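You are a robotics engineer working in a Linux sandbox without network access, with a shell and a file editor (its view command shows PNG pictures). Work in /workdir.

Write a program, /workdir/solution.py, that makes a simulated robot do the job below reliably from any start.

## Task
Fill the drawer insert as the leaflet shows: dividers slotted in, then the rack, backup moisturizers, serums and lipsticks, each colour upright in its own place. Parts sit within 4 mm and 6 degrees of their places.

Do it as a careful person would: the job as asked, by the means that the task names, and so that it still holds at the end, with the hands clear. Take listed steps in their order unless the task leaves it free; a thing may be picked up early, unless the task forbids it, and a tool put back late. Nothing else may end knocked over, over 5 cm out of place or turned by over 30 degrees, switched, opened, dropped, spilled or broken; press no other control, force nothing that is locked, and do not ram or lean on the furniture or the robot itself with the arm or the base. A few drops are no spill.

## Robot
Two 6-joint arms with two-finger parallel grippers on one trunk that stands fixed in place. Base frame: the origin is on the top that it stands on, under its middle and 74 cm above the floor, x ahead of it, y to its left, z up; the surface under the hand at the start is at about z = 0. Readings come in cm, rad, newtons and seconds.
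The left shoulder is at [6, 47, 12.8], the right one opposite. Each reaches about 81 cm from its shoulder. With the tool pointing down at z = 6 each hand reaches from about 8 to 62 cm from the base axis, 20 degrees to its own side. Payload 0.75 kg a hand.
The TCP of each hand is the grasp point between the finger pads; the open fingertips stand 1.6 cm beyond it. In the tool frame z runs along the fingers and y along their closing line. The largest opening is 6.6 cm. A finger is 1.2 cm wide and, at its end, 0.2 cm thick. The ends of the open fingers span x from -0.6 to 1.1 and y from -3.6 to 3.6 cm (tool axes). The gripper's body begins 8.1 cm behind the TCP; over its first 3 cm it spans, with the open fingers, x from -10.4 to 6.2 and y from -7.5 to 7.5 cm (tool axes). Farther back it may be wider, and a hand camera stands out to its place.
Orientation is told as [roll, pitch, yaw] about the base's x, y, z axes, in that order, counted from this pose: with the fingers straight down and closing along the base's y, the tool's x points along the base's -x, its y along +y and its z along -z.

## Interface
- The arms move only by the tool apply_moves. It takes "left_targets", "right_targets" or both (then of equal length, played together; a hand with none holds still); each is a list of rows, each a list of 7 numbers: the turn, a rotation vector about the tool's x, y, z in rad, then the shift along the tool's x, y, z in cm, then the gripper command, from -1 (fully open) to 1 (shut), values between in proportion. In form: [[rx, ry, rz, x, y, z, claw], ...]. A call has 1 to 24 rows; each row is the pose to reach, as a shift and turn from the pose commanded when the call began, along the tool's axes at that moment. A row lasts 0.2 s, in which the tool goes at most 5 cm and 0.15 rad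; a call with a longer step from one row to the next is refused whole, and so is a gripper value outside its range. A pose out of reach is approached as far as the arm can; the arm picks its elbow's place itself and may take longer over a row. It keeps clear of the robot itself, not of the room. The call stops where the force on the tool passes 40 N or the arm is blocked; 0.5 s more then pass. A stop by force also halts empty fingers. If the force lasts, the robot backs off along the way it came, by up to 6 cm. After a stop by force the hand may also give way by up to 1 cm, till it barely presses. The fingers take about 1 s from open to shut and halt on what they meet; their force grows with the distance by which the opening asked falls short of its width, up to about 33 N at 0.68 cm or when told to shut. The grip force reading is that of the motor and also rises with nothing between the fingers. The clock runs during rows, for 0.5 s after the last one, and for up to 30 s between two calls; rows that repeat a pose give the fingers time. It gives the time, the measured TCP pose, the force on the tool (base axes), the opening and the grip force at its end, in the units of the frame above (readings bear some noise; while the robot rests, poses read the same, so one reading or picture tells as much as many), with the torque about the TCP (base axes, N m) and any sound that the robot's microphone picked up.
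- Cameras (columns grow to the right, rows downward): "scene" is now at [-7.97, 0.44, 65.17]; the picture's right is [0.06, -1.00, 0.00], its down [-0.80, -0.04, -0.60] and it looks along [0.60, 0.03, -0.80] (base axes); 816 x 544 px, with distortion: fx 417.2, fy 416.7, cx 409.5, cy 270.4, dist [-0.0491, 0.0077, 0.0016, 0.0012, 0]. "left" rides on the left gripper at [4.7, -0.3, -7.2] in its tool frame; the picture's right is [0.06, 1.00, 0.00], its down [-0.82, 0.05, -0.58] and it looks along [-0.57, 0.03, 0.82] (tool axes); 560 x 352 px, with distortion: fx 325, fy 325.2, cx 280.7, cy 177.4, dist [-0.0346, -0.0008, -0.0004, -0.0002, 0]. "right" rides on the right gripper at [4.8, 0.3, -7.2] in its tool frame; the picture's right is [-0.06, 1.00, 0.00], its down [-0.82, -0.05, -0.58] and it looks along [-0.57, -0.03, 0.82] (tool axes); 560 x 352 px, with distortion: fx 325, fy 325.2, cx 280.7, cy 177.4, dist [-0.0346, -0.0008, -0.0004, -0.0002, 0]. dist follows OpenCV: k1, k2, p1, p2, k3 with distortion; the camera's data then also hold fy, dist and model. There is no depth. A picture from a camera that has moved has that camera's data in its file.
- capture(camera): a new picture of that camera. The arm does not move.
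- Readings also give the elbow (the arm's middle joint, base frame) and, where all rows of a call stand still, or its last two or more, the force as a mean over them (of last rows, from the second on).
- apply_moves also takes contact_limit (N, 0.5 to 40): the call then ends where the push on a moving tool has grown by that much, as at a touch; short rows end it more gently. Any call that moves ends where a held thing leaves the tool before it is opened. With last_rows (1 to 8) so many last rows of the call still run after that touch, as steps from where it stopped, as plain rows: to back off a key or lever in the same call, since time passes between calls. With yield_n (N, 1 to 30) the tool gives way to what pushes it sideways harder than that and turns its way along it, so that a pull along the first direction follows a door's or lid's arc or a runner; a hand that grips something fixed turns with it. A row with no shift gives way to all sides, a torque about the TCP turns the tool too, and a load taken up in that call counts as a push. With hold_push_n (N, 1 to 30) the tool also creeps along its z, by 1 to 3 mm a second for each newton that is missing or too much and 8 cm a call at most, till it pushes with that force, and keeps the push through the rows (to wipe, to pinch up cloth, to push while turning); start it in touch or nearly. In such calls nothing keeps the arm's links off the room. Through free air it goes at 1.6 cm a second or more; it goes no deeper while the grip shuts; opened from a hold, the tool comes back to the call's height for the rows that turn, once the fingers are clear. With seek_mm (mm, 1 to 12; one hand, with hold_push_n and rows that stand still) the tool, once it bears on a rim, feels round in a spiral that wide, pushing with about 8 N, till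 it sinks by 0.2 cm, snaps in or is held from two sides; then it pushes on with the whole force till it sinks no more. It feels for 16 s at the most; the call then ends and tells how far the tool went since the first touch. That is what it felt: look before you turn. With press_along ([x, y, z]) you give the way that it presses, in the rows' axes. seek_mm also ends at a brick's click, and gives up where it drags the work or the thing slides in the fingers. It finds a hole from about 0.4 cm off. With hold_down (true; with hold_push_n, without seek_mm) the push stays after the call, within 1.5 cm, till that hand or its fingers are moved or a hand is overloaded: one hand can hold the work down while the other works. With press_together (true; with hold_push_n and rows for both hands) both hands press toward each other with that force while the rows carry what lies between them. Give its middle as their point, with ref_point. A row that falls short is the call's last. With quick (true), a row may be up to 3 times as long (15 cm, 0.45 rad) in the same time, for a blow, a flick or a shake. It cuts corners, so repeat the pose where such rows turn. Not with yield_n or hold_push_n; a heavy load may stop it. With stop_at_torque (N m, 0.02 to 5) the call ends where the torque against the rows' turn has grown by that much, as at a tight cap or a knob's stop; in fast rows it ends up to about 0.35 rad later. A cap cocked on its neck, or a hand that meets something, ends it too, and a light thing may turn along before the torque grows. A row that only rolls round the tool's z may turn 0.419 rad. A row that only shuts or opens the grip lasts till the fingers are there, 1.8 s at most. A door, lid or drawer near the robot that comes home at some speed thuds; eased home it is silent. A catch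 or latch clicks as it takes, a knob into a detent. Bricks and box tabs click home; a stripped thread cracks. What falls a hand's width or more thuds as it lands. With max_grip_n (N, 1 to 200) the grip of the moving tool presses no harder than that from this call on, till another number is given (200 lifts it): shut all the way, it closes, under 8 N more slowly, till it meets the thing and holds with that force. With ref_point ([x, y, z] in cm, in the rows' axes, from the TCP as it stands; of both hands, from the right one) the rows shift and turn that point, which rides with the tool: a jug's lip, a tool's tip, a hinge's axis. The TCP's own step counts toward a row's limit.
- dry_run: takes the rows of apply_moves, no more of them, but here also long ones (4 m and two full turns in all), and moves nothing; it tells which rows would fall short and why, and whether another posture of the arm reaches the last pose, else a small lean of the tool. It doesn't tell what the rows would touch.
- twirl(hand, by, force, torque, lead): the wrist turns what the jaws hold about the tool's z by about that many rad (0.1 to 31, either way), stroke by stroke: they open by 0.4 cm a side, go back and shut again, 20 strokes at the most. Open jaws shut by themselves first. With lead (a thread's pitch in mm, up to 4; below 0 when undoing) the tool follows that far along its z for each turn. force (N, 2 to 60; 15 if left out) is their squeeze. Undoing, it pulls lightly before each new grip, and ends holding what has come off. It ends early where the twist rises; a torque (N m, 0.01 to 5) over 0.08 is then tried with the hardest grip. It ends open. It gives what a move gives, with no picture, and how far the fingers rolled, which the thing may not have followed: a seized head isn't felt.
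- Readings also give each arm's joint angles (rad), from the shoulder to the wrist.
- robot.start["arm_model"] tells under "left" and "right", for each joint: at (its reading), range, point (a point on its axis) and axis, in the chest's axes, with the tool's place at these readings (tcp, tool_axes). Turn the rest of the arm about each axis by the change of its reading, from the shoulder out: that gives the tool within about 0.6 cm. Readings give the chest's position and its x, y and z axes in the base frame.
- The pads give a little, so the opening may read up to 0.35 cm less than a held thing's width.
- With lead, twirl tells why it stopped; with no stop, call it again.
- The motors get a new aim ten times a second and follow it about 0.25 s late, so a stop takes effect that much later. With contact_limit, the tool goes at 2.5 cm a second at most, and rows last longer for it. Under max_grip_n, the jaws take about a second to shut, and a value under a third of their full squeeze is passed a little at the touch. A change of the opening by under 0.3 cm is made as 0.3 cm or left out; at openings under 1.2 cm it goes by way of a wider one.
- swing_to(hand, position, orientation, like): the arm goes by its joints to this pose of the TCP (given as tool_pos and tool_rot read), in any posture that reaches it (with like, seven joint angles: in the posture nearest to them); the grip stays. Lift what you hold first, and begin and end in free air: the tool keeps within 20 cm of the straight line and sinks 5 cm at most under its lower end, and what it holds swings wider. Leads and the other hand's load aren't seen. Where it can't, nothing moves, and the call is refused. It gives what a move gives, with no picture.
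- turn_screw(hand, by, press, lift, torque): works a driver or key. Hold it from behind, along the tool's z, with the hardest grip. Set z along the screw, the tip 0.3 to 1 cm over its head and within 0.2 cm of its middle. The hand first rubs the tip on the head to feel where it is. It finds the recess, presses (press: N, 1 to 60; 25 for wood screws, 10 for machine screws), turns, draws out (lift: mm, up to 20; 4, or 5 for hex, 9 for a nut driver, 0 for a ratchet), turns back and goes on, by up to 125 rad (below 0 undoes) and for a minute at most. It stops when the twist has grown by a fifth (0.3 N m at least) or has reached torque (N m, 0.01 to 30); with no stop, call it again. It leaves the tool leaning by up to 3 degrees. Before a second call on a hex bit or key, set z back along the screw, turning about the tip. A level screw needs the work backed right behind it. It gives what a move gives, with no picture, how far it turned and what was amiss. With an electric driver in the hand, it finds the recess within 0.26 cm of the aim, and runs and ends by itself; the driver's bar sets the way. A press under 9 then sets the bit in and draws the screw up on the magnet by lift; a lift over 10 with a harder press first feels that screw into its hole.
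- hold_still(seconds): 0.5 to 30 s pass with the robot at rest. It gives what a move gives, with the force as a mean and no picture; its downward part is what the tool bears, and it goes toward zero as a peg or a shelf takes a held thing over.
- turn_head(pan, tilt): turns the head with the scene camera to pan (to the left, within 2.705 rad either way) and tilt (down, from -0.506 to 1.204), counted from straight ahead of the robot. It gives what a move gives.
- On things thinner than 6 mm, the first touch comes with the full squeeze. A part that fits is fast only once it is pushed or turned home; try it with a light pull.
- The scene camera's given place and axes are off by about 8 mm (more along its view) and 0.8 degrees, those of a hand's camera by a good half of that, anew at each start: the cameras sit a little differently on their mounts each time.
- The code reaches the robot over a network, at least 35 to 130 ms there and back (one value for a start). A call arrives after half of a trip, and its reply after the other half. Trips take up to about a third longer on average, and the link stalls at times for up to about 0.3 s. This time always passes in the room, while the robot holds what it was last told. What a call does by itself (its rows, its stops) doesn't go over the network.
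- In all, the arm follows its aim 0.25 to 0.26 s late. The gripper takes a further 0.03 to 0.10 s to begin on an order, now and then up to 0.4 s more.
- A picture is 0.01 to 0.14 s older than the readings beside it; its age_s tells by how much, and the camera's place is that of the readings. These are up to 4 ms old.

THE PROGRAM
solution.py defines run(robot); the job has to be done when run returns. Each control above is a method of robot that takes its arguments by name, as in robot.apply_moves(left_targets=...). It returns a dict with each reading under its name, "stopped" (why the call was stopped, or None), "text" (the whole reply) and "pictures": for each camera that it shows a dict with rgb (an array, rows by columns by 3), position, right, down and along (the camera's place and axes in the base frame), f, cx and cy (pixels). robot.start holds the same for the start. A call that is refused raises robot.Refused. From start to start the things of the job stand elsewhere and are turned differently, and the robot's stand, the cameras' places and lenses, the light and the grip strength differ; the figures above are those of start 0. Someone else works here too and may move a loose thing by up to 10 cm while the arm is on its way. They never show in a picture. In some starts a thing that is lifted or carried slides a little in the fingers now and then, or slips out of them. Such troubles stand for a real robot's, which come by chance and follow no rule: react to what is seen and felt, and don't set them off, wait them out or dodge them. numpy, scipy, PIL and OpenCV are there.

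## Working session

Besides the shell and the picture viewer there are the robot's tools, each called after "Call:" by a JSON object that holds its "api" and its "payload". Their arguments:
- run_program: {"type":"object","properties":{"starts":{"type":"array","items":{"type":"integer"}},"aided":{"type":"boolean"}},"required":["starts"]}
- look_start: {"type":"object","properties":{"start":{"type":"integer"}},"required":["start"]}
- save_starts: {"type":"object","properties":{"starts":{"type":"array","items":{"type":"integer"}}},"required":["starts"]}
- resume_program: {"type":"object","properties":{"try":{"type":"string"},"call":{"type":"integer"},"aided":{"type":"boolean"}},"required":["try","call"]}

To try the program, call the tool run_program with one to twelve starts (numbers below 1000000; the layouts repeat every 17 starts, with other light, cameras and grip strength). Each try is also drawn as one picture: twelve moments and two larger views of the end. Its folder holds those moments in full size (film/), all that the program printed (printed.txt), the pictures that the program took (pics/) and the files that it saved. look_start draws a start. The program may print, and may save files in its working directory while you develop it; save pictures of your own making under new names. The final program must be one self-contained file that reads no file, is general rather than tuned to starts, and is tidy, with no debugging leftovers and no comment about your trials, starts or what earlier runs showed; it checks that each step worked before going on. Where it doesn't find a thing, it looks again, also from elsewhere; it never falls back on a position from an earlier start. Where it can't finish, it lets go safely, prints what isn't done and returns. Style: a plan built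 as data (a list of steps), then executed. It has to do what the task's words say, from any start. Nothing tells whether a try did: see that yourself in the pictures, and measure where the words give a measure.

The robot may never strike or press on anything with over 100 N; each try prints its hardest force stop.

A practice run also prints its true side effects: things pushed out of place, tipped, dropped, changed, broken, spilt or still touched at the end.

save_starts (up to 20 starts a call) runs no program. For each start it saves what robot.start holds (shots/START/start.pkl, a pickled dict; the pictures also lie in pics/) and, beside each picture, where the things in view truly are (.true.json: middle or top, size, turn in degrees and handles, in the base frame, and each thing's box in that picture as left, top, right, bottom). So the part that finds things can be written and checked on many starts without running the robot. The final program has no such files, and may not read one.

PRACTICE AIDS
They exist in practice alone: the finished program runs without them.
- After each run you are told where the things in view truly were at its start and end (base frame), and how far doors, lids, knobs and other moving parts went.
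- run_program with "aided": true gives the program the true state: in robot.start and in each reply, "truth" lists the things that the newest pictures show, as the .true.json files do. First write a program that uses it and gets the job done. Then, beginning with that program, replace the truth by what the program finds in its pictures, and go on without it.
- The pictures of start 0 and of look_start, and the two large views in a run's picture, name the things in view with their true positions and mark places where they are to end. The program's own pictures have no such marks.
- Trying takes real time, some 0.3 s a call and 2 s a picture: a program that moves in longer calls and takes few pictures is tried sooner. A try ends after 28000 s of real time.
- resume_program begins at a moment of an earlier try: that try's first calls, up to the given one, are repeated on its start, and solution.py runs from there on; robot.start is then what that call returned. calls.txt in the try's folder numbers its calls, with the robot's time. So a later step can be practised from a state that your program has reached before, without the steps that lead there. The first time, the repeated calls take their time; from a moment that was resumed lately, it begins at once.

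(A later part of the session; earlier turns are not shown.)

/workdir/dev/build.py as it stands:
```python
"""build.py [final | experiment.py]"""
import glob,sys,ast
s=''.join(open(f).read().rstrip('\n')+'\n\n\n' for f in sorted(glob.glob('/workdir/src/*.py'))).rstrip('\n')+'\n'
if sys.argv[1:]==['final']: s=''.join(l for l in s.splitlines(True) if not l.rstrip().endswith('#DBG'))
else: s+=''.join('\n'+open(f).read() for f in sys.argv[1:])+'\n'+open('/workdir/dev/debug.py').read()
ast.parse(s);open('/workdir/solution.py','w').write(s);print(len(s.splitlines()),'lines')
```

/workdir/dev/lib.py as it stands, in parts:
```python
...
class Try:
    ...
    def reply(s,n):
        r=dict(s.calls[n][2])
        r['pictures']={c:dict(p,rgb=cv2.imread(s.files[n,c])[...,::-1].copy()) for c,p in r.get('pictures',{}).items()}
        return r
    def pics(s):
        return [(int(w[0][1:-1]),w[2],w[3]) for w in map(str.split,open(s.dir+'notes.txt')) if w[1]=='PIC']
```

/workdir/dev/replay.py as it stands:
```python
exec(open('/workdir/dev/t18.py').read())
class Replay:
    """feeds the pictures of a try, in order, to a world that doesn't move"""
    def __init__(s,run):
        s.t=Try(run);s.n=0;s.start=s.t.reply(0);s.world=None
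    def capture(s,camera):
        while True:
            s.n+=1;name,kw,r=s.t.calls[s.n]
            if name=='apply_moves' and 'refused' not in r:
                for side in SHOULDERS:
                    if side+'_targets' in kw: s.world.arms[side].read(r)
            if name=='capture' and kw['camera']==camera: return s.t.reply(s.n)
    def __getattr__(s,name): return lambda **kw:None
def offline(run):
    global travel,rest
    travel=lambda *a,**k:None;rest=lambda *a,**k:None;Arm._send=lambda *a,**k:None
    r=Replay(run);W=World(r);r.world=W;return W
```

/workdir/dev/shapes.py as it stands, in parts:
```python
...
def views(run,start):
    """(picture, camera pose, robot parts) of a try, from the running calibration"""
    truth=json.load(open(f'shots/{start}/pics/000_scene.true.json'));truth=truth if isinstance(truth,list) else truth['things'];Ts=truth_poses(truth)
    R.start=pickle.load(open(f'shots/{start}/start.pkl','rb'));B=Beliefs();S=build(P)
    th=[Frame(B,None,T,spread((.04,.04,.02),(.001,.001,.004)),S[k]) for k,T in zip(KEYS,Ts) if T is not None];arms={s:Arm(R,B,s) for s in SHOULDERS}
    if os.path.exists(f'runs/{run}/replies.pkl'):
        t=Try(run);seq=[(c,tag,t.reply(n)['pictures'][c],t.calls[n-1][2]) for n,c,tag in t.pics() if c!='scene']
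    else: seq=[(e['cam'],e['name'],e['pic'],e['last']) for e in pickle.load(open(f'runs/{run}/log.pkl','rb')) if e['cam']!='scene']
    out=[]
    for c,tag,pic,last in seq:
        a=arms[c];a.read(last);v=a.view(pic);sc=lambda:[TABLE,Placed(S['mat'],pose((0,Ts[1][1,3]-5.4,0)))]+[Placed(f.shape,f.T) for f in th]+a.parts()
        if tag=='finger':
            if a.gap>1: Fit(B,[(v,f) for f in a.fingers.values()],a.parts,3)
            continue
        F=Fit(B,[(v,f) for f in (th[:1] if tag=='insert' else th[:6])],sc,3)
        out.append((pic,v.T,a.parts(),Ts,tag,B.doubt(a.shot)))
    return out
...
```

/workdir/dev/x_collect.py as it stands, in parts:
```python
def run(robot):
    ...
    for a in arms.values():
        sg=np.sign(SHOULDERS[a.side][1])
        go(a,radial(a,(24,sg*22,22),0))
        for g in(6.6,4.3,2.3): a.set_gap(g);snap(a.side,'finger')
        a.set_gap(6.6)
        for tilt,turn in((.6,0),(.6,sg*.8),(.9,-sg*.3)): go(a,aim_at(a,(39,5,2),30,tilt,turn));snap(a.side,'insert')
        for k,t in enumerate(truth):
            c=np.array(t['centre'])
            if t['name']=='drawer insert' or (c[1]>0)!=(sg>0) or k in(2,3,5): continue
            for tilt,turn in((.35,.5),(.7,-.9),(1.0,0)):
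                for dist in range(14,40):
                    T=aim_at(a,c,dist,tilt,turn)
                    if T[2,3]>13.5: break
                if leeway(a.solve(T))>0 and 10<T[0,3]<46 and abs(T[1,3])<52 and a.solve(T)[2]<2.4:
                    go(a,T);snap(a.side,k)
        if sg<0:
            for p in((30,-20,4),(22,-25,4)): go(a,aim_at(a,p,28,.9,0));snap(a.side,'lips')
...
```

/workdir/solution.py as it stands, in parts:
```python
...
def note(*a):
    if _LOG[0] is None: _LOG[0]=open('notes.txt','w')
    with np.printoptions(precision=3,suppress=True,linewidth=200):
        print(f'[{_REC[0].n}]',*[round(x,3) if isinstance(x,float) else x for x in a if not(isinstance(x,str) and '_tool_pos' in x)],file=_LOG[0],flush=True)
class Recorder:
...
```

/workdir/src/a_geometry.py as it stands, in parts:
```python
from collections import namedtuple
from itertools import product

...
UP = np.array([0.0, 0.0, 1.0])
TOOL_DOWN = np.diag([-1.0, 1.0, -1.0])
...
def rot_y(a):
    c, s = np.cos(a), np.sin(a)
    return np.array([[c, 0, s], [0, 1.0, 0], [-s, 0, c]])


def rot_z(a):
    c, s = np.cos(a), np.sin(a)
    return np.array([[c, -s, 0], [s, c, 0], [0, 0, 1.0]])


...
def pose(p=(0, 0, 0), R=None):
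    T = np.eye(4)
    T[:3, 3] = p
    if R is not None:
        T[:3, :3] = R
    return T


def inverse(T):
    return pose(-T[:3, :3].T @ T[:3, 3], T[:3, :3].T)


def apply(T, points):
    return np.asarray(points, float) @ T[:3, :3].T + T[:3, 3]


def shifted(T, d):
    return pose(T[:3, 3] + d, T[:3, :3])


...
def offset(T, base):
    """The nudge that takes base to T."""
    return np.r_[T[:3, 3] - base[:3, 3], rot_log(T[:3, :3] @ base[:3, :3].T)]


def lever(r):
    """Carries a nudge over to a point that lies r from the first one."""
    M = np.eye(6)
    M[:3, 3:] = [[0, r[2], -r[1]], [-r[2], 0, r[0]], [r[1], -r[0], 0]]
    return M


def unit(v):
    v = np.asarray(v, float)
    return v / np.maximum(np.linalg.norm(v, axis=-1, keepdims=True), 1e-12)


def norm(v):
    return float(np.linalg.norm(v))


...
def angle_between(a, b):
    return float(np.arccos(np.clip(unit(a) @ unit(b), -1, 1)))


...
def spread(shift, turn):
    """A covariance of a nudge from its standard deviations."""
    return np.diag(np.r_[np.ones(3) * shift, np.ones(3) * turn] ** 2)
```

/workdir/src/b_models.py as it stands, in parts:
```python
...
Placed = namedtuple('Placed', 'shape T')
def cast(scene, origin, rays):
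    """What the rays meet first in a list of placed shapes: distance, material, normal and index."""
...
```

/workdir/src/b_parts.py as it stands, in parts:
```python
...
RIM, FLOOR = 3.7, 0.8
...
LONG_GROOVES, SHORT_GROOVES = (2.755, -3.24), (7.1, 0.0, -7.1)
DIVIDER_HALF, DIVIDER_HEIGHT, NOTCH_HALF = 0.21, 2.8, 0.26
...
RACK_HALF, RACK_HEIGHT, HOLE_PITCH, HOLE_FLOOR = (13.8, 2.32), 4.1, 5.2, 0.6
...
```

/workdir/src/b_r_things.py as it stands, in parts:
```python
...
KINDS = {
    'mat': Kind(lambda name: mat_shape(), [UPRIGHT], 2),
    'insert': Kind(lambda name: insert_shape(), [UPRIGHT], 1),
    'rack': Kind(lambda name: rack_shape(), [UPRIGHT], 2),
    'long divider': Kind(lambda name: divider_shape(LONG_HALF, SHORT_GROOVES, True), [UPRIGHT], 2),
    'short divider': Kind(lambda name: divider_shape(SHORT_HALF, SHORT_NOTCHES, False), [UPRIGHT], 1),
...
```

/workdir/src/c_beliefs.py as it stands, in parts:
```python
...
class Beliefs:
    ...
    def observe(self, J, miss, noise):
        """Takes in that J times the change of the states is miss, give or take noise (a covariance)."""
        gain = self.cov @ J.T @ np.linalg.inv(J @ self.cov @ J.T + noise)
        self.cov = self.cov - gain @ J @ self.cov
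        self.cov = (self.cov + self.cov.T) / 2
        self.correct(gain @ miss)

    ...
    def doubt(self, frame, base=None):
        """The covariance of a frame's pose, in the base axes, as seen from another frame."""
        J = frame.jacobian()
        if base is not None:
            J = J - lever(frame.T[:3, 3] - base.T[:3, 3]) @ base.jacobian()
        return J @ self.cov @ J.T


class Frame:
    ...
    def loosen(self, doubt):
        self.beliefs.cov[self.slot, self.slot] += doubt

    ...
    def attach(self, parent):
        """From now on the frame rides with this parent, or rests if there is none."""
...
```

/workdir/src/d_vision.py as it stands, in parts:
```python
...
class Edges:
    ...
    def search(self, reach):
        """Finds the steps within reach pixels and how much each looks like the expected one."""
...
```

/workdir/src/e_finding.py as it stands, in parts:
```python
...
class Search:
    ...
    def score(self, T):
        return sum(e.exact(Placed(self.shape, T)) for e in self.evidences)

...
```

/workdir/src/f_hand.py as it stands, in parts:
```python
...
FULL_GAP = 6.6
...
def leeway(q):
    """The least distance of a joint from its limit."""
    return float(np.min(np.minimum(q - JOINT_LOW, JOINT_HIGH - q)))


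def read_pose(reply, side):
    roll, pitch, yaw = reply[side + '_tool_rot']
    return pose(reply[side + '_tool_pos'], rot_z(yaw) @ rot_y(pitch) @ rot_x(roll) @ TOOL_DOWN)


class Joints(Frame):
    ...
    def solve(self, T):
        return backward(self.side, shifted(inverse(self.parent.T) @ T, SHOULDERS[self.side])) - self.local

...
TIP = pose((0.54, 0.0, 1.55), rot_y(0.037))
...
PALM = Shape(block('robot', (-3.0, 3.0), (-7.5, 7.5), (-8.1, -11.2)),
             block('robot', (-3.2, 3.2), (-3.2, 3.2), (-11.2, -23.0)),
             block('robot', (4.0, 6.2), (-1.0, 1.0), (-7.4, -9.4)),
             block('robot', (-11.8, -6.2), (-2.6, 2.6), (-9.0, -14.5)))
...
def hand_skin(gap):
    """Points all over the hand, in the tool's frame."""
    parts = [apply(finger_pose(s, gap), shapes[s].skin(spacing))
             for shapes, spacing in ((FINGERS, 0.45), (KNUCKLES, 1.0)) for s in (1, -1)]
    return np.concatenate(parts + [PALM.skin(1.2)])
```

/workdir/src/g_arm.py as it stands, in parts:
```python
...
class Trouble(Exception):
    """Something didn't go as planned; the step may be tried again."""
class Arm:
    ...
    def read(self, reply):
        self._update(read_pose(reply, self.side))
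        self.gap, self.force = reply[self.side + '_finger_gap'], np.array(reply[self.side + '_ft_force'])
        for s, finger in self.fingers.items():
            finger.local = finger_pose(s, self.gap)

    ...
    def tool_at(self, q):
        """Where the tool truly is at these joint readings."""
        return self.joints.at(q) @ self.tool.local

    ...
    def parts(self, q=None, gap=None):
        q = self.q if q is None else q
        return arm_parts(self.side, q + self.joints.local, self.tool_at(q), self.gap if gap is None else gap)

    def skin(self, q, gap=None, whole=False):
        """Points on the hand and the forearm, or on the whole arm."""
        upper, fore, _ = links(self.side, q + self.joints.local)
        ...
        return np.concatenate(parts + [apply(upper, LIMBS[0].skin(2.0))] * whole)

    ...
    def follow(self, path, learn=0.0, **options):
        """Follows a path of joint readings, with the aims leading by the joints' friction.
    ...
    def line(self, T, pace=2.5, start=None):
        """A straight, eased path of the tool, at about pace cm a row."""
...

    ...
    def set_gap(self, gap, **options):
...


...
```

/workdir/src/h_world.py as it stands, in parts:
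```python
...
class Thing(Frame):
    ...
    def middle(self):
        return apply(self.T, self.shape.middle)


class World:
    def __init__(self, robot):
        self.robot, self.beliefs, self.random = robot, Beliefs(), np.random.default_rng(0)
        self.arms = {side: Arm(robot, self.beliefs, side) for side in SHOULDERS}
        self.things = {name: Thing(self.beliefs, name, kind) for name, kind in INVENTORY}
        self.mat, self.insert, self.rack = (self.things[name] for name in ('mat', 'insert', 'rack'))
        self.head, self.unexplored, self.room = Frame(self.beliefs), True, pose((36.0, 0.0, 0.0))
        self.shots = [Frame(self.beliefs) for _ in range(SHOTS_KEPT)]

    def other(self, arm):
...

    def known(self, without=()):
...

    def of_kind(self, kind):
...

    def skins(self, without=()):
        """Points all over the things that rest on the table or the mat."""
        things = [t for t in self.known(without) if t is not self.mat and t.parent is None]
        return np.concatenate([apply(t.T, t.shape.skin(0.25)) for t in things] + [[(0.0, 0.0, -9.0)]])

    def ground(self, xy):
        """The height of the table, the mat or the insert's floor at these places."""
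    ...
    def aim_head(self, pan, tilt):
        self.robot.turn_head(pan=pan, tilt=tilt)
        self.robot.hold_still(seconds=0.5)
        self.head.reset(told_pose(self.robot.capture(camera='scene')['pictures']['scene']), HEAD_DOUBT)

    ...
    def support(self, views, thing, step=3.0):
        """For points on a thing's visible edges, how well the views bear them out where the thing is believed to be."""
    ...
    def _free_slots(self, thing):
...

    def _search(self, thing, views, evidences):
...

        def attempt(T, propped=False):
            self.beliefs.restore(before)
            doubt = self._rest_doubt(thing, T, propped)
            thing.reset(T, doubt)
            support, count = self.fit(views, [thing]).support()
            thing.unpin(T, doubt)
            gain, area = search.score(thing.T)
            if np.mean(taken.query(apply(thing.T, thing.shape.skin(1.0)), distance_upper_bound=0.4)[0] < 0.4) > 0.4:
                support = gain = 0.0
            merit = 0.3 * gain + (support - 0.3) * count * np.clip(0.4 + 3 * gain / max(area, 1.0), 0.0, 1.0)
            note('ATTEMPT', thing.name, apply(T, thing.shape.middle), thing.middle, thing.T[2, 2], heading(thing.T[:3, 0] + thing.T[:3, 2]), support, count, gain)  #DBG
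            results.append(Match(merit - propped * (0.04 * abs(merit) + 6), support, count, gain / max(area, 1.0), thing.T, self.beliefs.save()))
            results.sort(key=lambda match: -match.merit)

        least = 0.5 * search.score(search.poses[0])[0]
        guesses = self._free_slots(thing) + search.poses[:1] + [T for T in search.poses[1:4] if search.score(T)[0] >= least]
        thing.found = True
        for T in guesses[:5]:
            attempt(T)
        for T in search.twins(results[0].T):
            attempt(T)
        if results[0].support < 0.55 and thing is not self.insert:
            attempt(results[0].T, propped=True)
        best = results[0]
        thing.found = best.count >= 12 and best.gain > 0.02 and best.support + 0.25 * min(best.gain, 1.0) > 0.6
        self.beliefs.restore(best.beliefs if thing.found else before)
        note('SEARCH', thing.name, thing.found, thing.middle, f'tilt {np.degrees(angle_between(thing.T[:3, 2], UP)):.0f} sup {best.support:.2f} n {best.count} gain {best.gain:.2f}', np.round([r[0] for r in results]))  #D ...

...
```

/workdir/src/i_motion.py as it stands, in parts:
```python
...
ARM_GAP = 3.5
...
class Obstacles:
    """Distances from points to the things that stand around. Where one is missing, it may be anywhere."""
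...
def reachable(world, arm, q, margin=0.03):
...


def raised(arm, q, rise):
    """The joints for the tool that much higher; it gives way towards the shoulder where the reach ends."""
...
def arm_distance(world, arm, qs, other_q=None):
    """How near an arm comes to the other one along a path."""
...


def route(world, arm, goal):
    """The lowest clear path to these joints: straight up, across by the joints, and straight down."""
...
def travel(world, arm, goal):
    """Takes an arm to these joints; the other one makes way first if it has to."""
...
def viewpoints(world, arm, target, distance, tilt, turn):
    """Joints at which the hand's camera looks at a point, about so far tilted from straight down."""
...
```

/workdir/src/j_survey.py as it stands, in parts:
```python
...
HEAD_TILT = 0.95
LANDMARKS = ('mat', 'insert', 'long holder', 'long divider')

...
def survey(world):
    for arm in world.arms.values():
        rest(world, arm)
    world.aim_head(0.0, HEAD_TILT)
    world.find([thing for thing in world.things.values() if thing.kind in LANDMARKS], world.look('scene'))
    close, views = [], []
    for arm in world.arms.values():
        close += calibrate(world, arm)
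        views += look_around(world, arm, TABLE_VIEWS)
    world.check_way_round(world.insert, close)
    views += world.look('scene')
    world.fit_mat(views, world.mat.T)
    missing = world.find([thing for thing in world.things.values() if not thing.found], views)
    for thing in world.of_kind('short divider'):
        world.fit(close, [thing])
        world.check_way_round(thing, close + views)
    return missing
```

```bash
cd /workdir; python3 - <<'E'
import re
def sub(f,a,b):
    s=open(f).read(); assert s.count(a)==1,(f,a,s.count(a)); open(f,'w').write(s.replace(a,b))
f='src/h_world.py'
sub(f,"""        things = [t for t in self.known(without) if t is not self.mat and t.parent is None]
""","""        things = self.known([self.mat, *without, *(arm.load for arm in self.arms.values())])
""")
sub(f,"        def attempt(T, propped=False):","        def attempt(T, propped=False, expected=False):")
sub(f,"""                support = gain = 0.0
""","""                support = gain = 0.0
            elif expected and norm(offset(thing.T, T)[:3]) < 0.8:
                gain = max(gain, 0.2 * area)
""")
sub(f,"""        guesses = self._free_slots(thing) + search.poses[:1] + [T for T in search.poses[1:4] if search.score(T)[0] >= least]
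        thing.found = True
        for T in guesses[:5]:
            attempt(T)
""","""        thing.found = True
        for T in self._free_slots(thing):
            attempt(T, expected=True)
        for T in search.poses[:1] + [T for T in search.poses[1:4] if search.score(T)[0] >= least]:
            attempt(T)
""")
f='src/j_survey.py'
sub(f,"LANDMARKS = ('mat', 'insert', 'long holder', 'long divider')","LANDMARKS = ('mat', 'insert', 'rack', 'long holder', 'long divider')")
sub(f,"    close, views = [], []\n","    close, views, world.rack.found = [], [], False\n")
sub(f,"    return missing","    world.unexplored = False\n    return missing")
E
cat > src/k_grasps.py <<'E'
# ----------------------------------------------------------------------------
# Choosing an arm and a grasp
# ----------------------------------------------------------------------------

# The thing's width, the opening to approach with, how far the tips pass a spot, and the spots (x, z).
Grip = namedtuple('Grip', 'width opening depth spots')
GRIPS = {
    'long divider': Grip(2 * DIVIDER_HALF, 1.8, 0.7, [(-1.6, 1.6), (1.6, 1.6)]),
    'short divider': Grip(2 * DIVIDER_HALF, 1.8, 0.7, [(-2.6, 1.7), (-1.9, 1.7), (2.4, 1.7), (3.2, 1.7)]),
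    'rack': Grip(2 * RACK_HALF[1], 6.2, 0.6, [(-0.6, 3.6), (0.6, 3.6)]),
    'jar': Grip(5.4, FULL_GAP, 0.7, [(0.0, 3.95), (0.0, 4.25)]),
    'serum': Grip(3.58, 5.0, 0.7, [(0.0, 4.1)]),
    'lipstick': Grip(1.84, 3.2, 0.35, [(0.0, 5.2)]),
}
LEANS = np.radians([0, 10, -10, 20, -20, 30, -30, 38, -38, 45, -45, 52, -52, 60, -60, 90, -90])
STEEPEST_LEAN = 1.06
ROUND_SPINS = 16
LIFT = 4.5
LEAST_CLEARANCE = 0.2
MOVE_COST = 4.0

# A hold is a grasp on a thing at one place. T is the thing's pose, turned to whichever of its like sides suits.
Hold = namedtuple('Hold', 'cost T')
Move = namedtuple('Move', 'cost arm grasp start goal')


def grasps(thing):
    """Poses of the tool in the thing's frame at which the thing stays clear of the palm."""
    grip, palm = GRIPS[thing.kind], cKDTree(PALM.skin(0.6))
    flips = (0.0, np.pi) if KINDS[thing.kind].turns == 1 else (0.0,)
    poses = [pose((x, 0, z), rot_z(flip) @ rot_y(-lean) @ TOOL_DOWN) @ pose(grip.depth * UP - TIP[:3, 3])
             for (x, z), lean, flip in product(grip.spots, LEANS, flips)]
    return [G for G in poses if palm.query(apply(inverse(G), thing.shape.skin(0.6)))[0].min() > 0.8]


def like_poses(thing, T):
    """The poses that can't be told from this one. The first pose of a round thing has its y level."""
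    turns = KINDS[thing.kind].turns
    if not turns and T[2, 2] < 0.99:
        T = T @ pose(R=rot_z(np.arctan2(T[2, 1], T[2, 0])))
    return [T @ pose(R=rot_z(a)) for a in np.linspace(0, 2 * np.pi, turns or ROUND_SPINS, endpoint=False)]


class Planner:
    """Finds the cheapest way to bring a thing to a goal, if need be by way of places where it is set down."""

    def __init__(self, world, thing):
        self.world, self.thing, self.obstacles = world, thing, Obstacles(world, [thing])
        self.grasps, self.skin = grasps(thing), hand_skin(GRIPS[thing.kind].opening)
        self.keys, self._holds = list(product(world.arms.values(), range(len(self.grasps)))), {}

    def strain(self, arm, tool):
        """How awkward a pose is for an arm."""
        lean = angle_between(tool[:3, 2], -UP)
        if lean > STEEPEST_LEAN or abs(tool[2, 1]) > 0.3:
            return np.inf
        q, above = arm.solve(tool), arm.solve(shifted(tool, LIFT * UP))
        if not (reachable(self.world, arm, q, 0.08) and reachable(self.world, arm, above, 0.05)):
            return np.inf
        return (lean / 0.6) ** 2 + 8 * max(0.0, 1.0 - above[2]) ** 2 + 8 * max(0.0, 0.3 - leeway(q)) ** 2 + 0.12 * (q[5] ** 2 + q[3] ** 2)

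    def crowding(self, tool):
        """How near the open hand comes to anything else."""
        points = apply(tool, self.skin)
        low = points[points[:, 2] < 4.0]
        heights = np.r_[low[:, 2] - self.world.ground(low[:, :2]), 9.0]
        clearance = self.obstacles.clearance(points, 1.2)
        return 5 * (1.2 - clearance) ** 2 if min(clearance, heights.min()) > LEAST_CLEARANCE else np.inf

    def hold(self, T, key):
        if (T.tobytes(), key) not in self._holds:
            arm, grasp = key[0], self.grasps[key[1]]
            best = Hold(np.inf, None)
            for strain, like in sorted(((self.strain(arm, like @ grasp), like) for like in like_poses(self.thing, T)), key=lambda x: x[0]):
                if strain >= best.cost:
                    break
                best = min(best, Hold(strain + self.crowding(like @ grasp), like), key=lambda hold: hold.cost)
            self._holds[T.tobytes(), key] = best
        return self._holds[T.tobytes(), key]

    def move(self, start, goal):
        """The best way to do it with one grasp."""
        best = Move(np.inf, None, None, None, None)
        for key in self.keys:
            there = self.hold(goal, key)
            if MOVE_COST + there.cost < best.cost:
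                here = self.hold(start, key)
                if MOVE_COST + here.cost + there.cost < best.cost:
                    best = Move(MOVE_COST + here.cost + there.cost, key[0], self.grasps[key[1]], here.T, there.T)
        return best
E
cat > src/l_skills.py <<'E'
# ----------------------------------------------------------------------------
# Watching the work
# ----------------------------------------------------------------------------

STIRRED = spread((0.12, 0.12, 0.02), (0.002, 0.002, 0.008))
SLID = spread((0.12, 0.01, 0.12), (0.004, 0.025, 0.002))
WATCH_POSTS = list(product((19.0, 25.0), (0.55, 0.8, 1.05), (-0.9, -0.45, 0.0, 0.45, 0.9)))


def sight(world, arm, q, points, scene):
    """How well the hand's camera would see these points."""
    camera = arm.tool_at(q) @ arm.camera.local
    x, y, z = apply(inverse(camera), points).T
    reach = np.linalg.norm(points - camera[:3, 3], axis=1)
    depth = cast(scene + arm.parts(q), camera[:3, 3], unit(points - camera[:3, 3]))[0]
    return float(np.sum(((np.abs(x) < 0.8 * z) & (np.abs(y) < 0.5 * z) & (depth > reach - 0.3)) / np.sqrt(reach)))


def post_watcher(world, worker, tools):
    """Puts the other hand where it sees the held thing well at these poses of the working tool."""
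    watcher, thing = world.other(worker), worker.load
    T, joints = tools[0] @ thing.local, [worker.solve(tool) for tool in tools]
    points = apply(T, thing.shape.skin(1.5))
    scene = [Placed(t.shape, T if t is thing else t.T) for t in world.known([world.mat])] + worker.parts(joints[0])
    posts = [q for how in WATCH_POSTS for q in islice(viewpoints(world, watcher, apply(T, thing.shape.middle), *how), 1)]
    posts.sort(key=lambda q: -sight(world, watcher, q, points, scene))
    for q in posts:
        if 1.25 * sight(world, watcher, watcher.q, points, scene) > sight(world, watcher, q, points, scene):
            q = watcher.q
        if arm_distance(world, worker, joints + [worker.q], q) > ARM_GAP:
            path = [] if q is watcher.q else route(world, watcher, q)
            if path and arm_distance(world, watcher, path) < ARM_GAP:
                continue
            if path:
                watcher.follow(path, learn=0.7)
            return


def watch(world, cameras, things):
    views = world.look(*cameras)
    fit = world.fit(views, things)
    note('WATCH', *[f'{t.name}:' + '/'.join('%.2f(%d)' % fit.support(t, v) for v in views) for t in things], 'moved', norm(fit.moved))  #DBG
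    return views, fit


def nearby(world, point, reach):
    return [t for t in world.known([world.mat]) if norm(t.middle - point) < reach + t.shape.radius]


# ----------------------------------------------------------------------------
# Picking up and setting down
# ----------------------------------------------------------------------------

HOVER = 5.0


def stray(thing, T, goal):
    """How far the farthest corner of a thing is from where it is at the goal: across, and in height."""
    corners = np.array(list(product(*zip(thing.shape.low, thing.shape.high))))
    miss = apply(T, corners) - apply(goal, corners)
    return np.linalg.norm(miss[:, :2], axis=1).max(), np.abs(miss[:, 2]).max()


def settle(arm, tool, across, height, tries=5):
    """Moves the tool to a pose, again and again until it or the thing in it is within these bounds."""
    thing = arm.load or arm.fingers[1]
    for _ in range(tries):
        miss = stray(thing, thing.T, tool @ thing.local)
        note('SETTLE', np.array(miss))  #DBG
        if miss[0] < across and miss[1] < height:
            return
        arm.follow(arm.line(tool), learn=0.7)


def pick(world, move, thing):
    arm, grip = move.arm, GRIPS[thing.kind]
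    thing.relabel(move.start)
    arm.claw = -1.0
    travel(world, arm, raised(arm, arm.solve(thing.T @ move.grasp), HOVER))
    thing.loosen(STIRRED)
    watch(world, [arm.side, 'scene'], nearby(world, thing.middle, 5.0))
    report(world, 'hover', thing)  #DBG
    arm.set_gap(grip.opening)
    arm.follow(arm.line(shifted(thing.T @ move.grasp, 2.2 * UP)), learn=0.7)
    settle(arm, shifted(thing.T @ move.grasp, 2.2 * UP), 0.2, 0.4)
    arm.follow(arm.line(thing.T @ move.grasp, 1.0), learn=0.7)
    settle(arm, thing.T @ move.grasp, 0.12, 0.15)
    before = arm.tool.T  #DBG
    arm.set_gap(0.0)
    note('GRIPPED', thing.name, arm.gap, offset(arm.tool.T, before), offset(inverse(arm.tool.T) @ thing.T, inverse(move.grasp)))  #DBG
    if abs(arm.gap - grip.width + 0.15) > 0.3:
        arm.set_gap(grip.opening)
        raise Trouble(f'the fingers missed the {thing.name}')
    take_hold(world, arm, thing, move.grasp)
    arm.follow(arm.line(shifted(arm.tool.T, LIFT * UP), 1.0), learn=0.7)
    report(world, 'lifted', thing)  #DBG


def take_hold(world, arm, thing, grasp):
    """The fingers have drawn the thing into their middle and turned it square to them."""
    thing.attach(arm.tool)
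    arm.load = thing
    spot = apply(inverse(thing.local), TIP[:3, 3])
    spot[1] = 0.0
    thing.loosen(spread((0.04, 0.3, 0.04), (0.05, 0.01, 0.05)))
    square = offset(pose(R=grasp[:3, :3].T), thing.local)
    J = np.zeros((3, len(world.beliefs.cov)))
    J[:, thing.slot] = lever(thing.local[:3, :3] @ spot)[[1, 3, 5]]
    world.beliefs.observe(J, np.array([-apply(thing.local, spot)[1], square[3], square[5]]), np.diag([0.04, 0.012, 0.008]) ** 2)


def carried(arm, T):
    """The tool pose that puts the held thing at T."""
    return T @ inverse(arm.load.local)


def put(world, move, thing, base, entry):
    arm, seat = move.arm, inverse(base.T) @ move.goal

    def tool(rise):
        return carried(arm, shifted(base.T @ seat, rise * UP))

    def look(label):
        watch(world, [arm.side, world.other(arm).side, 'scene'], nearby(world, thing.middle, 3.0))
        report(world, label, thing, base, seat)  #DBG

    travel(world, arm, arm.solve(tool(entry + 1.2)))
    post_watcher(world, arm, [tool(entry + 0.4), tool(0.0)])
    thing.loosen(SLID)
    look('above')
    for _ in range(2):
        settle(arm, tool(entry + 0.4), 0.1, 0.15)
        look('entry')
    settle(arm, tool(entry + 0.4), 0.08, 0.15)
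    for rise in (entry - 0.5, entry - 1.2, 0.8, 0.0):
        arm.follow(arm.line(tool(rise), 0.35))
        note('DOWN', rise, offset(arm.tool.T, tool(rise)), arm.force)  #DBG
        thing.loosen(SLID)
        base.loosen(STIRRED)
        look('down')
    arm.set_gap(GRIPS[thing.kind].opening)
    arm.load = None
    thing.attach(base)
    thing.loosen(spread(0.1, 0.02))
    arm.follow(arm.line(shifted(arm.tool.T, LIFT * UP), 1.2), learn=0.7)
    look('left')
E
python3 - <<'E'
def sub(f,a,b):
    s=open(f).read(); assert s.count(a)==1,(f,a,s.count(a)); open(f,'w').write(s.replace(a,b))
sub('/workdir/src/a_geometry.py','from itertools import product','from itertools import islice, product')
sub('/workdir/src/h_world.py','''        return apply(self.T, self.shape.middle)
''','''        return apply(self.T, self.shape.middle)

    def relabel(self, T):
        """Takes a pose that differs only by which of the like sides is called the front."""
        self.local = self.local @ inverse(self.T) @ T
''')
E
cat > dev/debug.py <<'E'
import pickle as _pickle, time as _time
_LOG=[None];_REC=[None]
def note(*a):
    if _LOG[0] is None: _LOG[0]=open('notes.txt','w')
    with np.printoptions(precision=3,suppress=True,linewidth=250):
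        print(f'[{_REC[0].n}]',*[round(float(x),3) if isinstance(x,float) else x for x in a if not(isinstance(x,str) and '_tool_pos' in x)],file=_LOG[0],flush=True)
_TRUE_NAMES={'insert':'drawer insert','jar':'backup moisturizer','serum':'face serum','rack':'lipstick rack'}
def true_of(thing):
    c=[t for t in _REC[0].truth if t['name']==_TRUE_NAMES.get(thing.kind,thing.kind)]
    t=min(c,key=lambda t:norm(t['centre']-thing.middle),default=None)
    return t if t and norm(t['centre']-thing.middle)<2.5 else None
def report(world,label,thing,base=None,seat=None):
    out=[]
    if base is not None:
        d=offset(inverse(base.T)@thing.T,seat);out+=['off seat',d[:3].round(2),np.degrees(d[3:]).round(1),'sd',np.sqrt(np.diag(world.beliefs.doubt(thing,base)))[:3].round(2)]
    t,i=true_of(thing),true_of(world.insert)
    if t and i:
        out+=['belief-truth',(thing.middle-world.insert.middle-np.array(t['centre'])+i['centre']).round(2),'true',t['centre'],t['yaw'],t['tilt'],'insert',i['centre'],i['yaw']]
    note('REPORT',label,thing.name,*out)
def snapshot(world):
    F=world.beliefs.frames;ix=lambda f:None if f is None else F.index(f)
    return dict(cov=world.beliefs.cov.copy(),frames=[(ix(f.parent),f.local) for f in F],shots=[ix(f) for f in world.shots],
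        things={n:{k:v for k,v in vars(t).items() if k not in('beliefs','parent','shape','local','slot')} for n,t in world.things.items()},
        arms={s:(a.q,a.aim,a.claw,a.gap,ix(a.load),a.told_mount) for s,a in world.arms.items()},room=world.room,unexplored=world.unexplored,random=_pickle.dumps(world.random))
def revive(world,s):
    F=world.beliefs.frames;fr=lambda i:None if i is None else F[i]
    world.beliefs.cov=s['cov'].copy()
    for f,(p,l) in zip(F,s['frames']): f.parent,f.local=fr(p),l
    world.shots=[F[i] for i in s['shots']]
    for n,v in s['things'].items(): vars(world.things[n]).update(v)
    for k,a in world.arms.items(): a.joints.q,a.aim,a.claw,a.gap,l,a.told_mount=s['arms'][k];a.load=fr(l)
    world.room,world.unexplored,world.random=s['room'],s['unexplored'],_pickle.loads(s['random'])
def checkpoint(world,label):
    note('CHECKPOINT',label,'cpu',_time.process_time())
    if _REC[0].f: _pickle.dump(snapshot(world),open(f'ck_{_REC[0].n}.pkl','wb'))
class Recorder:
    def __init__(s,robot):
        s.r=robot;s.Refused=robot.Refused;s.start=robot.start;s.f=open('replies.pkl','wb');s.n=0;s.truth=[];s.keep('start',{},robot.start)
    def keep(s,name,kw,reply):
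        r=dict(reply);r['pictures']={c:{k:v for k,v in p.items() if k!='rgb'} for c,p in (reply.get('pictures') or {}).items()}
        if r.get('truth') and 'scene' in r['pictures']: s.truth=r['truth']['things'] if isinstance(r['truth'],dict) else r['truth']
        _pickle.dump((name,kw,r),s.f);s.f.flush()
    def __getattr__(s,name):
        def call(**kw):
            s.n+=1
            try: reply=getattr(s.r,name)(**kw)
            except s.Refused as e:
                s.keep(name,kw,dict(refused=str(e)));raise
            s.keep(name,kw,reply);return reply
        return call
_run=run
def run(robot):
    _REC[0]=Recorder(robot)
    _run(_REC[0])
E
cat > dev/x_long.py <<'E'
def run(robot):
    world=World(robot)
    print('missing',[t.name for t in survey(world)])
    for thing,x in zip(sorted(world.of_kind('long divider'),key=lambda t:-t.middle[0]),LONG_GROOVES):
        checkpoint(world,thing.name)
        move=Planner(world,thing).move(thing.T,world.insert.T@pose((x,0,FLOOR),rot_z(np.pi/2)))
        note('MOVE',move.cost,move.arm.side,move.grasp[:3,3],move.grasp[:3,2])
        pick(world,move,thing)
        put(world,move,thing,world.insert,RIM-FLOOR)
    checkpoint(world,'end')
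E
python3 dev/build.py dev/x_long.py
cat > dev/t30.py <<'E'
exec(open('/workdir/dev/replay.py').read())
import cProfile
W=offline(sys.argv[1]);survey(W)
def show(thing,goal):
    t=time.time();m=Planner(W,thing).move(thing.T,goal)
    print(thing.name,round(m.cost,1),m.arm and (m.arm.side,m.grasp[:3,3],np.degrees(np.arccos(-m.grasp[2,2])).round()),round(time.time()-t,1),'s')
    thing.local=goal
I=W.insert.T
for t,x in zip(W.of_kind('long divider'),LONG_GROOVES): show(t,I@pose((x,0,FLOOR),rot_z(np.pi/2)))
for t,y in zip(W.of_kind('short divider'),SHORT_GROOVES): show(t,I@pose((2.655,y,FLOOR)))
show(W.rack,I@pose((-6.91,0,FLOOR),rot_z(np.pi/2)))
for kind,x in(('jar',6.19),('serum',-.24)):
  for t,y in list(zip(W.of_kind(kind),(10.65,3.55,-3.55,-10.65)))[::-1]: show(t,I@pose((x,y,FLOOR)))
for t,k in zip(W.of_kind('lipstick'),(2,1,0,-1,-2)): show(t,W.rack.T@pose((k*5.2,0,HOLE_FLOOR)))
E
export OMP_NUM_THREADS=1; python3 dev/t30.py 009_start19
```

```text
1968 lines
long divider 1 4.6 ('left', array([-1.06,  0.  ,  2.45]), np.float64(0.0)) 0.2 s
long divider 2 4.6 ('left', array([2.14, 0.  , 2.45]), np.float64(0.0)) 0.2 s
short divider 1 inf None 0.4 s
short divider 2 12.6 ('right', array([-1.857,  0.   ,  2.706]), np.float64(30.0)) 0.5 s
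short divider 3 5.1 ('right', array([-1.516,  0.   ,  2.631]), np.float64(10.0)) 0.5 s
rack inf None 0.2 s
green jar 6.2 ('left', array([0.043, 0.   , 5.256]), np.float64(30.0)) 0.9 s
pink jar 5.1 ('left', array([0.217, 0.   , 5.233]), np.float64(20.0)) 1.1 s
blue jar 4.8 ('left', array([0.384, 0.   , 5.181]), np.float64(10.0)) 1.2 s
white jar 4.8 ('left', array([0.384, 0.   , 5.181]), np.float64(10.0)) 0.9 s
teal serum 5.9 ('left', array([0.217, 0.   , 5.083]), np.float64(20.0)) 0.6 s
yellow serum 4.5 ('left', array([0.384, 0.   , 5.031]), np.float64(10.0)) 0.6 s
black serum 4.4 ('left', array([0.54, 0.  , 4.95]), np.float64(0.0)) 0.6 s
brown serum 4.4 ('left', array([0.54, 0.  , 4.95]), np.float64(0.0)) 0.6 s
red lipstick 7.1 ('right', array([-0.313,  0.   ,  6.478]), np.float64(38.0)) 0.3 s
pink lipstick 5.7 ('right', array([-0.132,  0.   ,  6.509]), np.float64(30.0)) 0.3 s
orange lipstick 4.7 ('right', array([0.097, 0.   , 6.512]), np.float64(20.0)) 0.3 s
purple lipstick 4.2 ('right', array([0.323, 0.   , 6.476]), np.float64(10.0)) 0.3 s
black lipstick 4.0 ('right', array([0.54, 0.  , 6.4 ]), np.float64(0.0)) 0.3 s
```

Call:
{"api": "run_program", "payload": {"starts": [1,2,19], "aided": true}}

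```text
start 1: the program ran to its end; ended at 194 s after 151 calls; force stops 0; side effects: none; picture: runs/010_start1/film.png
truly, at the start (base frame, cm): drawer insert middle [39.7, 5.4, 2.8], turned -90.0 degrees; long divider middle [25.2, 5.4, 2.3], turned -90.0 degrees; long divider middle [21.8, 5.4, 2.3], turned -90.0 degrees; short divider middle [43.6, -14.1, 2.3], turned 0.0 degrees; short divider middle [43.6, -17.6, 2.3], turned 0.0 degrees; short divider middle [43.6, -21.1, 2.3], turned 0.0 degrees; backup moisturizer middle [37.9, 27.6, 3.3], turned -117.0 degrees; backup moisturizer middle [36.6, 46.6, 3.3], turned 123.0 degrees; backup moisturizer middle [37.7, 36.8, 3.3], turned -81.0 degrees; backup moisturizer middle [47.1, 27.4, 3.3], turned -63.0 degrees; face serum middle [24.1, 34.6, 5.4], turned -1.0 degrees; face serum middle [29.5, 25.4, 5.4], turned -83.0 degrees; face serum middle [46.4, 47.0, 5.4], turned -145.0 degrees; face serum middle [11.0, 23.6, 4.5], turned 17.0 degrees; lipstick rack middle [36.9, -34.4, 3.0], turned 0.0 degrees; lipstick middle [15.2, 9.5, 3.7], turned 80.0 degrees
truly, at the end (base frame, cm): drawer insert middle [39.6, 5.5, 2.8], turned -90.0 degrees; long divider middle [42.4, 5.6, 3.2], turned -90.0 degrees; long divider middle [36.4, 5.6, 3.2], turned -90.0 degrees; short divider middle [43.6, -14.1, 2.3], turned 0.0 degrees; short divider middle [43.6, -17.6, 2.3], turned 0.0 degrees; short divider middle [43.6, -21.1, 2.3], turned 0.0 degrees; backup moisturizer middle [37.9, 27.6, 3.3], turned -117.0 degrees; backup moisturizer middle [36.6, 46.6, 3.3], turned 123.0 degrees; backup moisturizer middle [37.7, 36.8, 3.3], turned -81.0 degrees; backup moisturizer middle [47.1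, 27.4, 3.3], turned -63.0 degrees; face serum middle [24.1, 34.6, 5.4], turned -1.0 degrees; face serum middle [29.5, 25.4, 5.4], turned -83.0 degrees; face serum middle [11.0, 23.6, 4.5], turned 17.0 degrees; lipstick rack middle [36.9, -34.4, 3.0], turned 0.0 degrees; lipstick middle [15.2, 9.5, 3.7], turned 80.0 degrees; lipstick middle [29.4, -26.6, 4.6], turned -10.0 degrees
missing ['black serum', 'black lipstick']

start 2: the program crashed; ended at 139 s after 93 calls; force stops 0; side effects: none; picture: runs/010_start2/film.png
truly, at the start (base frame, cm): drawer insert middle [39.0, 5.2, 2.8], turned -90.0 degrees; long divider middle [24.5, 5.2, 2.3], turned -90.0 degrees; long divider middle [21.1, 5.2, 2.3], turned -90.0 degrees; short divider middle [43.0, -14.2, 2.3], turned 0.0 degrees; short divider middle [43.0, -17.7, 2.3], turned 0.0 degrees; short divider middle [43.0, -21.2, 2.3], turned 0.0 degrees; backup moisturizer middle [22.7, 48.4, 3.3], turned 40.0 degrees; backup moisturizer middle [44.4, 48.2, 3.3], turned 39.0 degrees; backup moisturizer middle [40.7, 37.5, 3.3], turned 136.0 degrees; backup moisturizer middle [46.3, 27.3, 3.3], turned -63.0 degrees; face serum middle [29.5, 40.4, 5.4], turned -72.0 degrees; face serum middle [36.2, 26.0, 5.4], turned 116.0 degrees; face serum middle [35.0, 48.3, 5.4], turned -111.0 degrees; face serum middle [19.5, 39.3, 5.4], turned 33.0 degrees; lipstick rack middle [36.4, -34.6, 3.0], turned 0.0 degrees; lipstick middle [24.3, -26.3, 4.6], turned -51.0 degrees
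truly, at the end (base frame, cm): drawer insert middle [39.0, 5.2, 2.8], turned -90.0 degrees; long divider middle [24.5, 5.2, 2.3], turned -90.0 degrees; long divider middle [41.8, 5.2, 3.2], turned -90.0 degrees; short divider middle [43.0, -14.2, 2.3], turned 0.0 degrees; short divider middle [43.0, -17.7, 2.3], turned 0.0 degrees; short divider middle [43.0, -21.2, 2.3], turned 0.0 degrees; backup moisturizer middle [22.7, 48.4, 3.3], turned 40.0 degrees; backup moisturizer middle [44.4, 48.2, 3.3], turned 39.0 degrees; backup moisturizer middle [40.7, 37.5, 3.3], turned 136.0 degrees; backup moisturizer middle [46.3, 27.3, 3.3], turned -63.0 degrees; face serum middle [29.5, 40.4, 5.4], turned -72.0 degrees; face serum middle [36.2, 26.0, 5.4], turned 116.0 degrees; face serum middle [35.0, 48.3, 5.4], turned -111.0 degrees; face serum middle [19.5, 39.3, 5.4], turned 33.0 degrees; lipstick rack middle [36.4, -34.6, 3.0], turned 0.0 degrees; lipstick middle [24.3, -26.3, 4.6], turned -51.0 degrees
missing ['rack', 'white jar', 'long holder', 'short holder', 'long divider 2', 'short divider 2', 'short divider 3']
Traceback (most recent call last):
  File "solution.py", line 1968, in run
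    _run(_REC[0])
    ~~~~^^^^^^^^^
  File "solution.py", line 1910, in run
    note('MOVE',move.cost,move.arm.side,move.grasp[:3,3],move.grasp[:3,2])
                          ^^^^^^^^^^^^^
AttributeError: 'NoneType' object has no attribute 'side'

start 19: the program ran to its end; ended at 188 s after 146 calls; force stops 0; side effects: none; picture: runs/010_start19/film.png
truly, at the start (base frame, cm): drawer insert middle [39.0, 5.2, 2.8], turned -90.0 degrees; long divider middle [24.5, 5.2, 2.3], turned -90.0 degrees; long divider middle [21.1, 5.2, 2.3], turned -90.0 degrees; short divider middle [43.0, -14.2, 2.3], turned 0.0 degrees; short divider middle [43.0, -17.7, 2.3], turned 0.0 degrees; short divider middle [43.0, -21.2, 2.3], turned 0.0 degrees; backup moisturizer middle [22.7, 48.4, 3.3], turned 40.0 degrees; backup moisturizer middle [44.4, 48.2, 3.3], turned 39.0 degrees; backup moisturizer middle [40.7, 37.5, 3.3], turned 136.0 degrees; backup moisturizer middle [46.3, 27.3, 3.3], turned -63.0 degrees; face serum middle [29.5, 40.4, 5.4], turned -72.0 degrees; face serum middle [36.2, 26.0, 5.4], turned 116.0 degrees; face serum middle [35.0, 48.3, 5.4], turned -111.0 degrees; face serum middle [19.5, 39.3, 5.4], turned 33.0 degrees; lipstick rack middle [36.4, -34.6, 3.0], turned 0.0 degrees; lipstick middle [24.3, -26.3, 4.6], turned -51.0 degrees
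truly, at the end (base frame, cm): drawer insert middle [39.2, 5.0, 2.8], turned -90.0 degrees; long divider middle [42.1, 5.0, 3.2], turned -90.0 degrees; long divider middle [36.3, 4.6, 4.6], turned -91.0 degrees; short divider middle [43.0, -14.2, 2.3], turned 0.0 degrees; short divider middle [43.0, -17.7, 2.3], turned 0.0 degrees; short divider middle [43.0, -21.2, 2.3], turned 0.0 degrees; backup moisturizer middle [22.7, 48.4, 3.3], turned 40.0 degrees; backup moisturizer middle [40.7, 37.5, 3.3], turned 136.0 degrees; backup moisturizer middle [46.3, 27.3, 3.3], turned -63.0 degrees; face serum middle [29.5, 40.4, 5.4], turned -72.0 degrees; face serum middle [36.2, 26.0, 5.4], turned 116.0 degrees; face serum middle [19.5, 39.3, 5.4], turned 33.0 degrees; lipstick rack middle [36.4, -34.6, 3.0], turned 0.0 degrees; lipstick middle [24.3, -26.3, 4.6], turned -51.0 degrees; lipstick middle [27.7, -17.3, 4.6], turned 159.0 degrees; lipstick middle [31.6, -17.3, 4.6], turned -83.0 degrees
missing []
```

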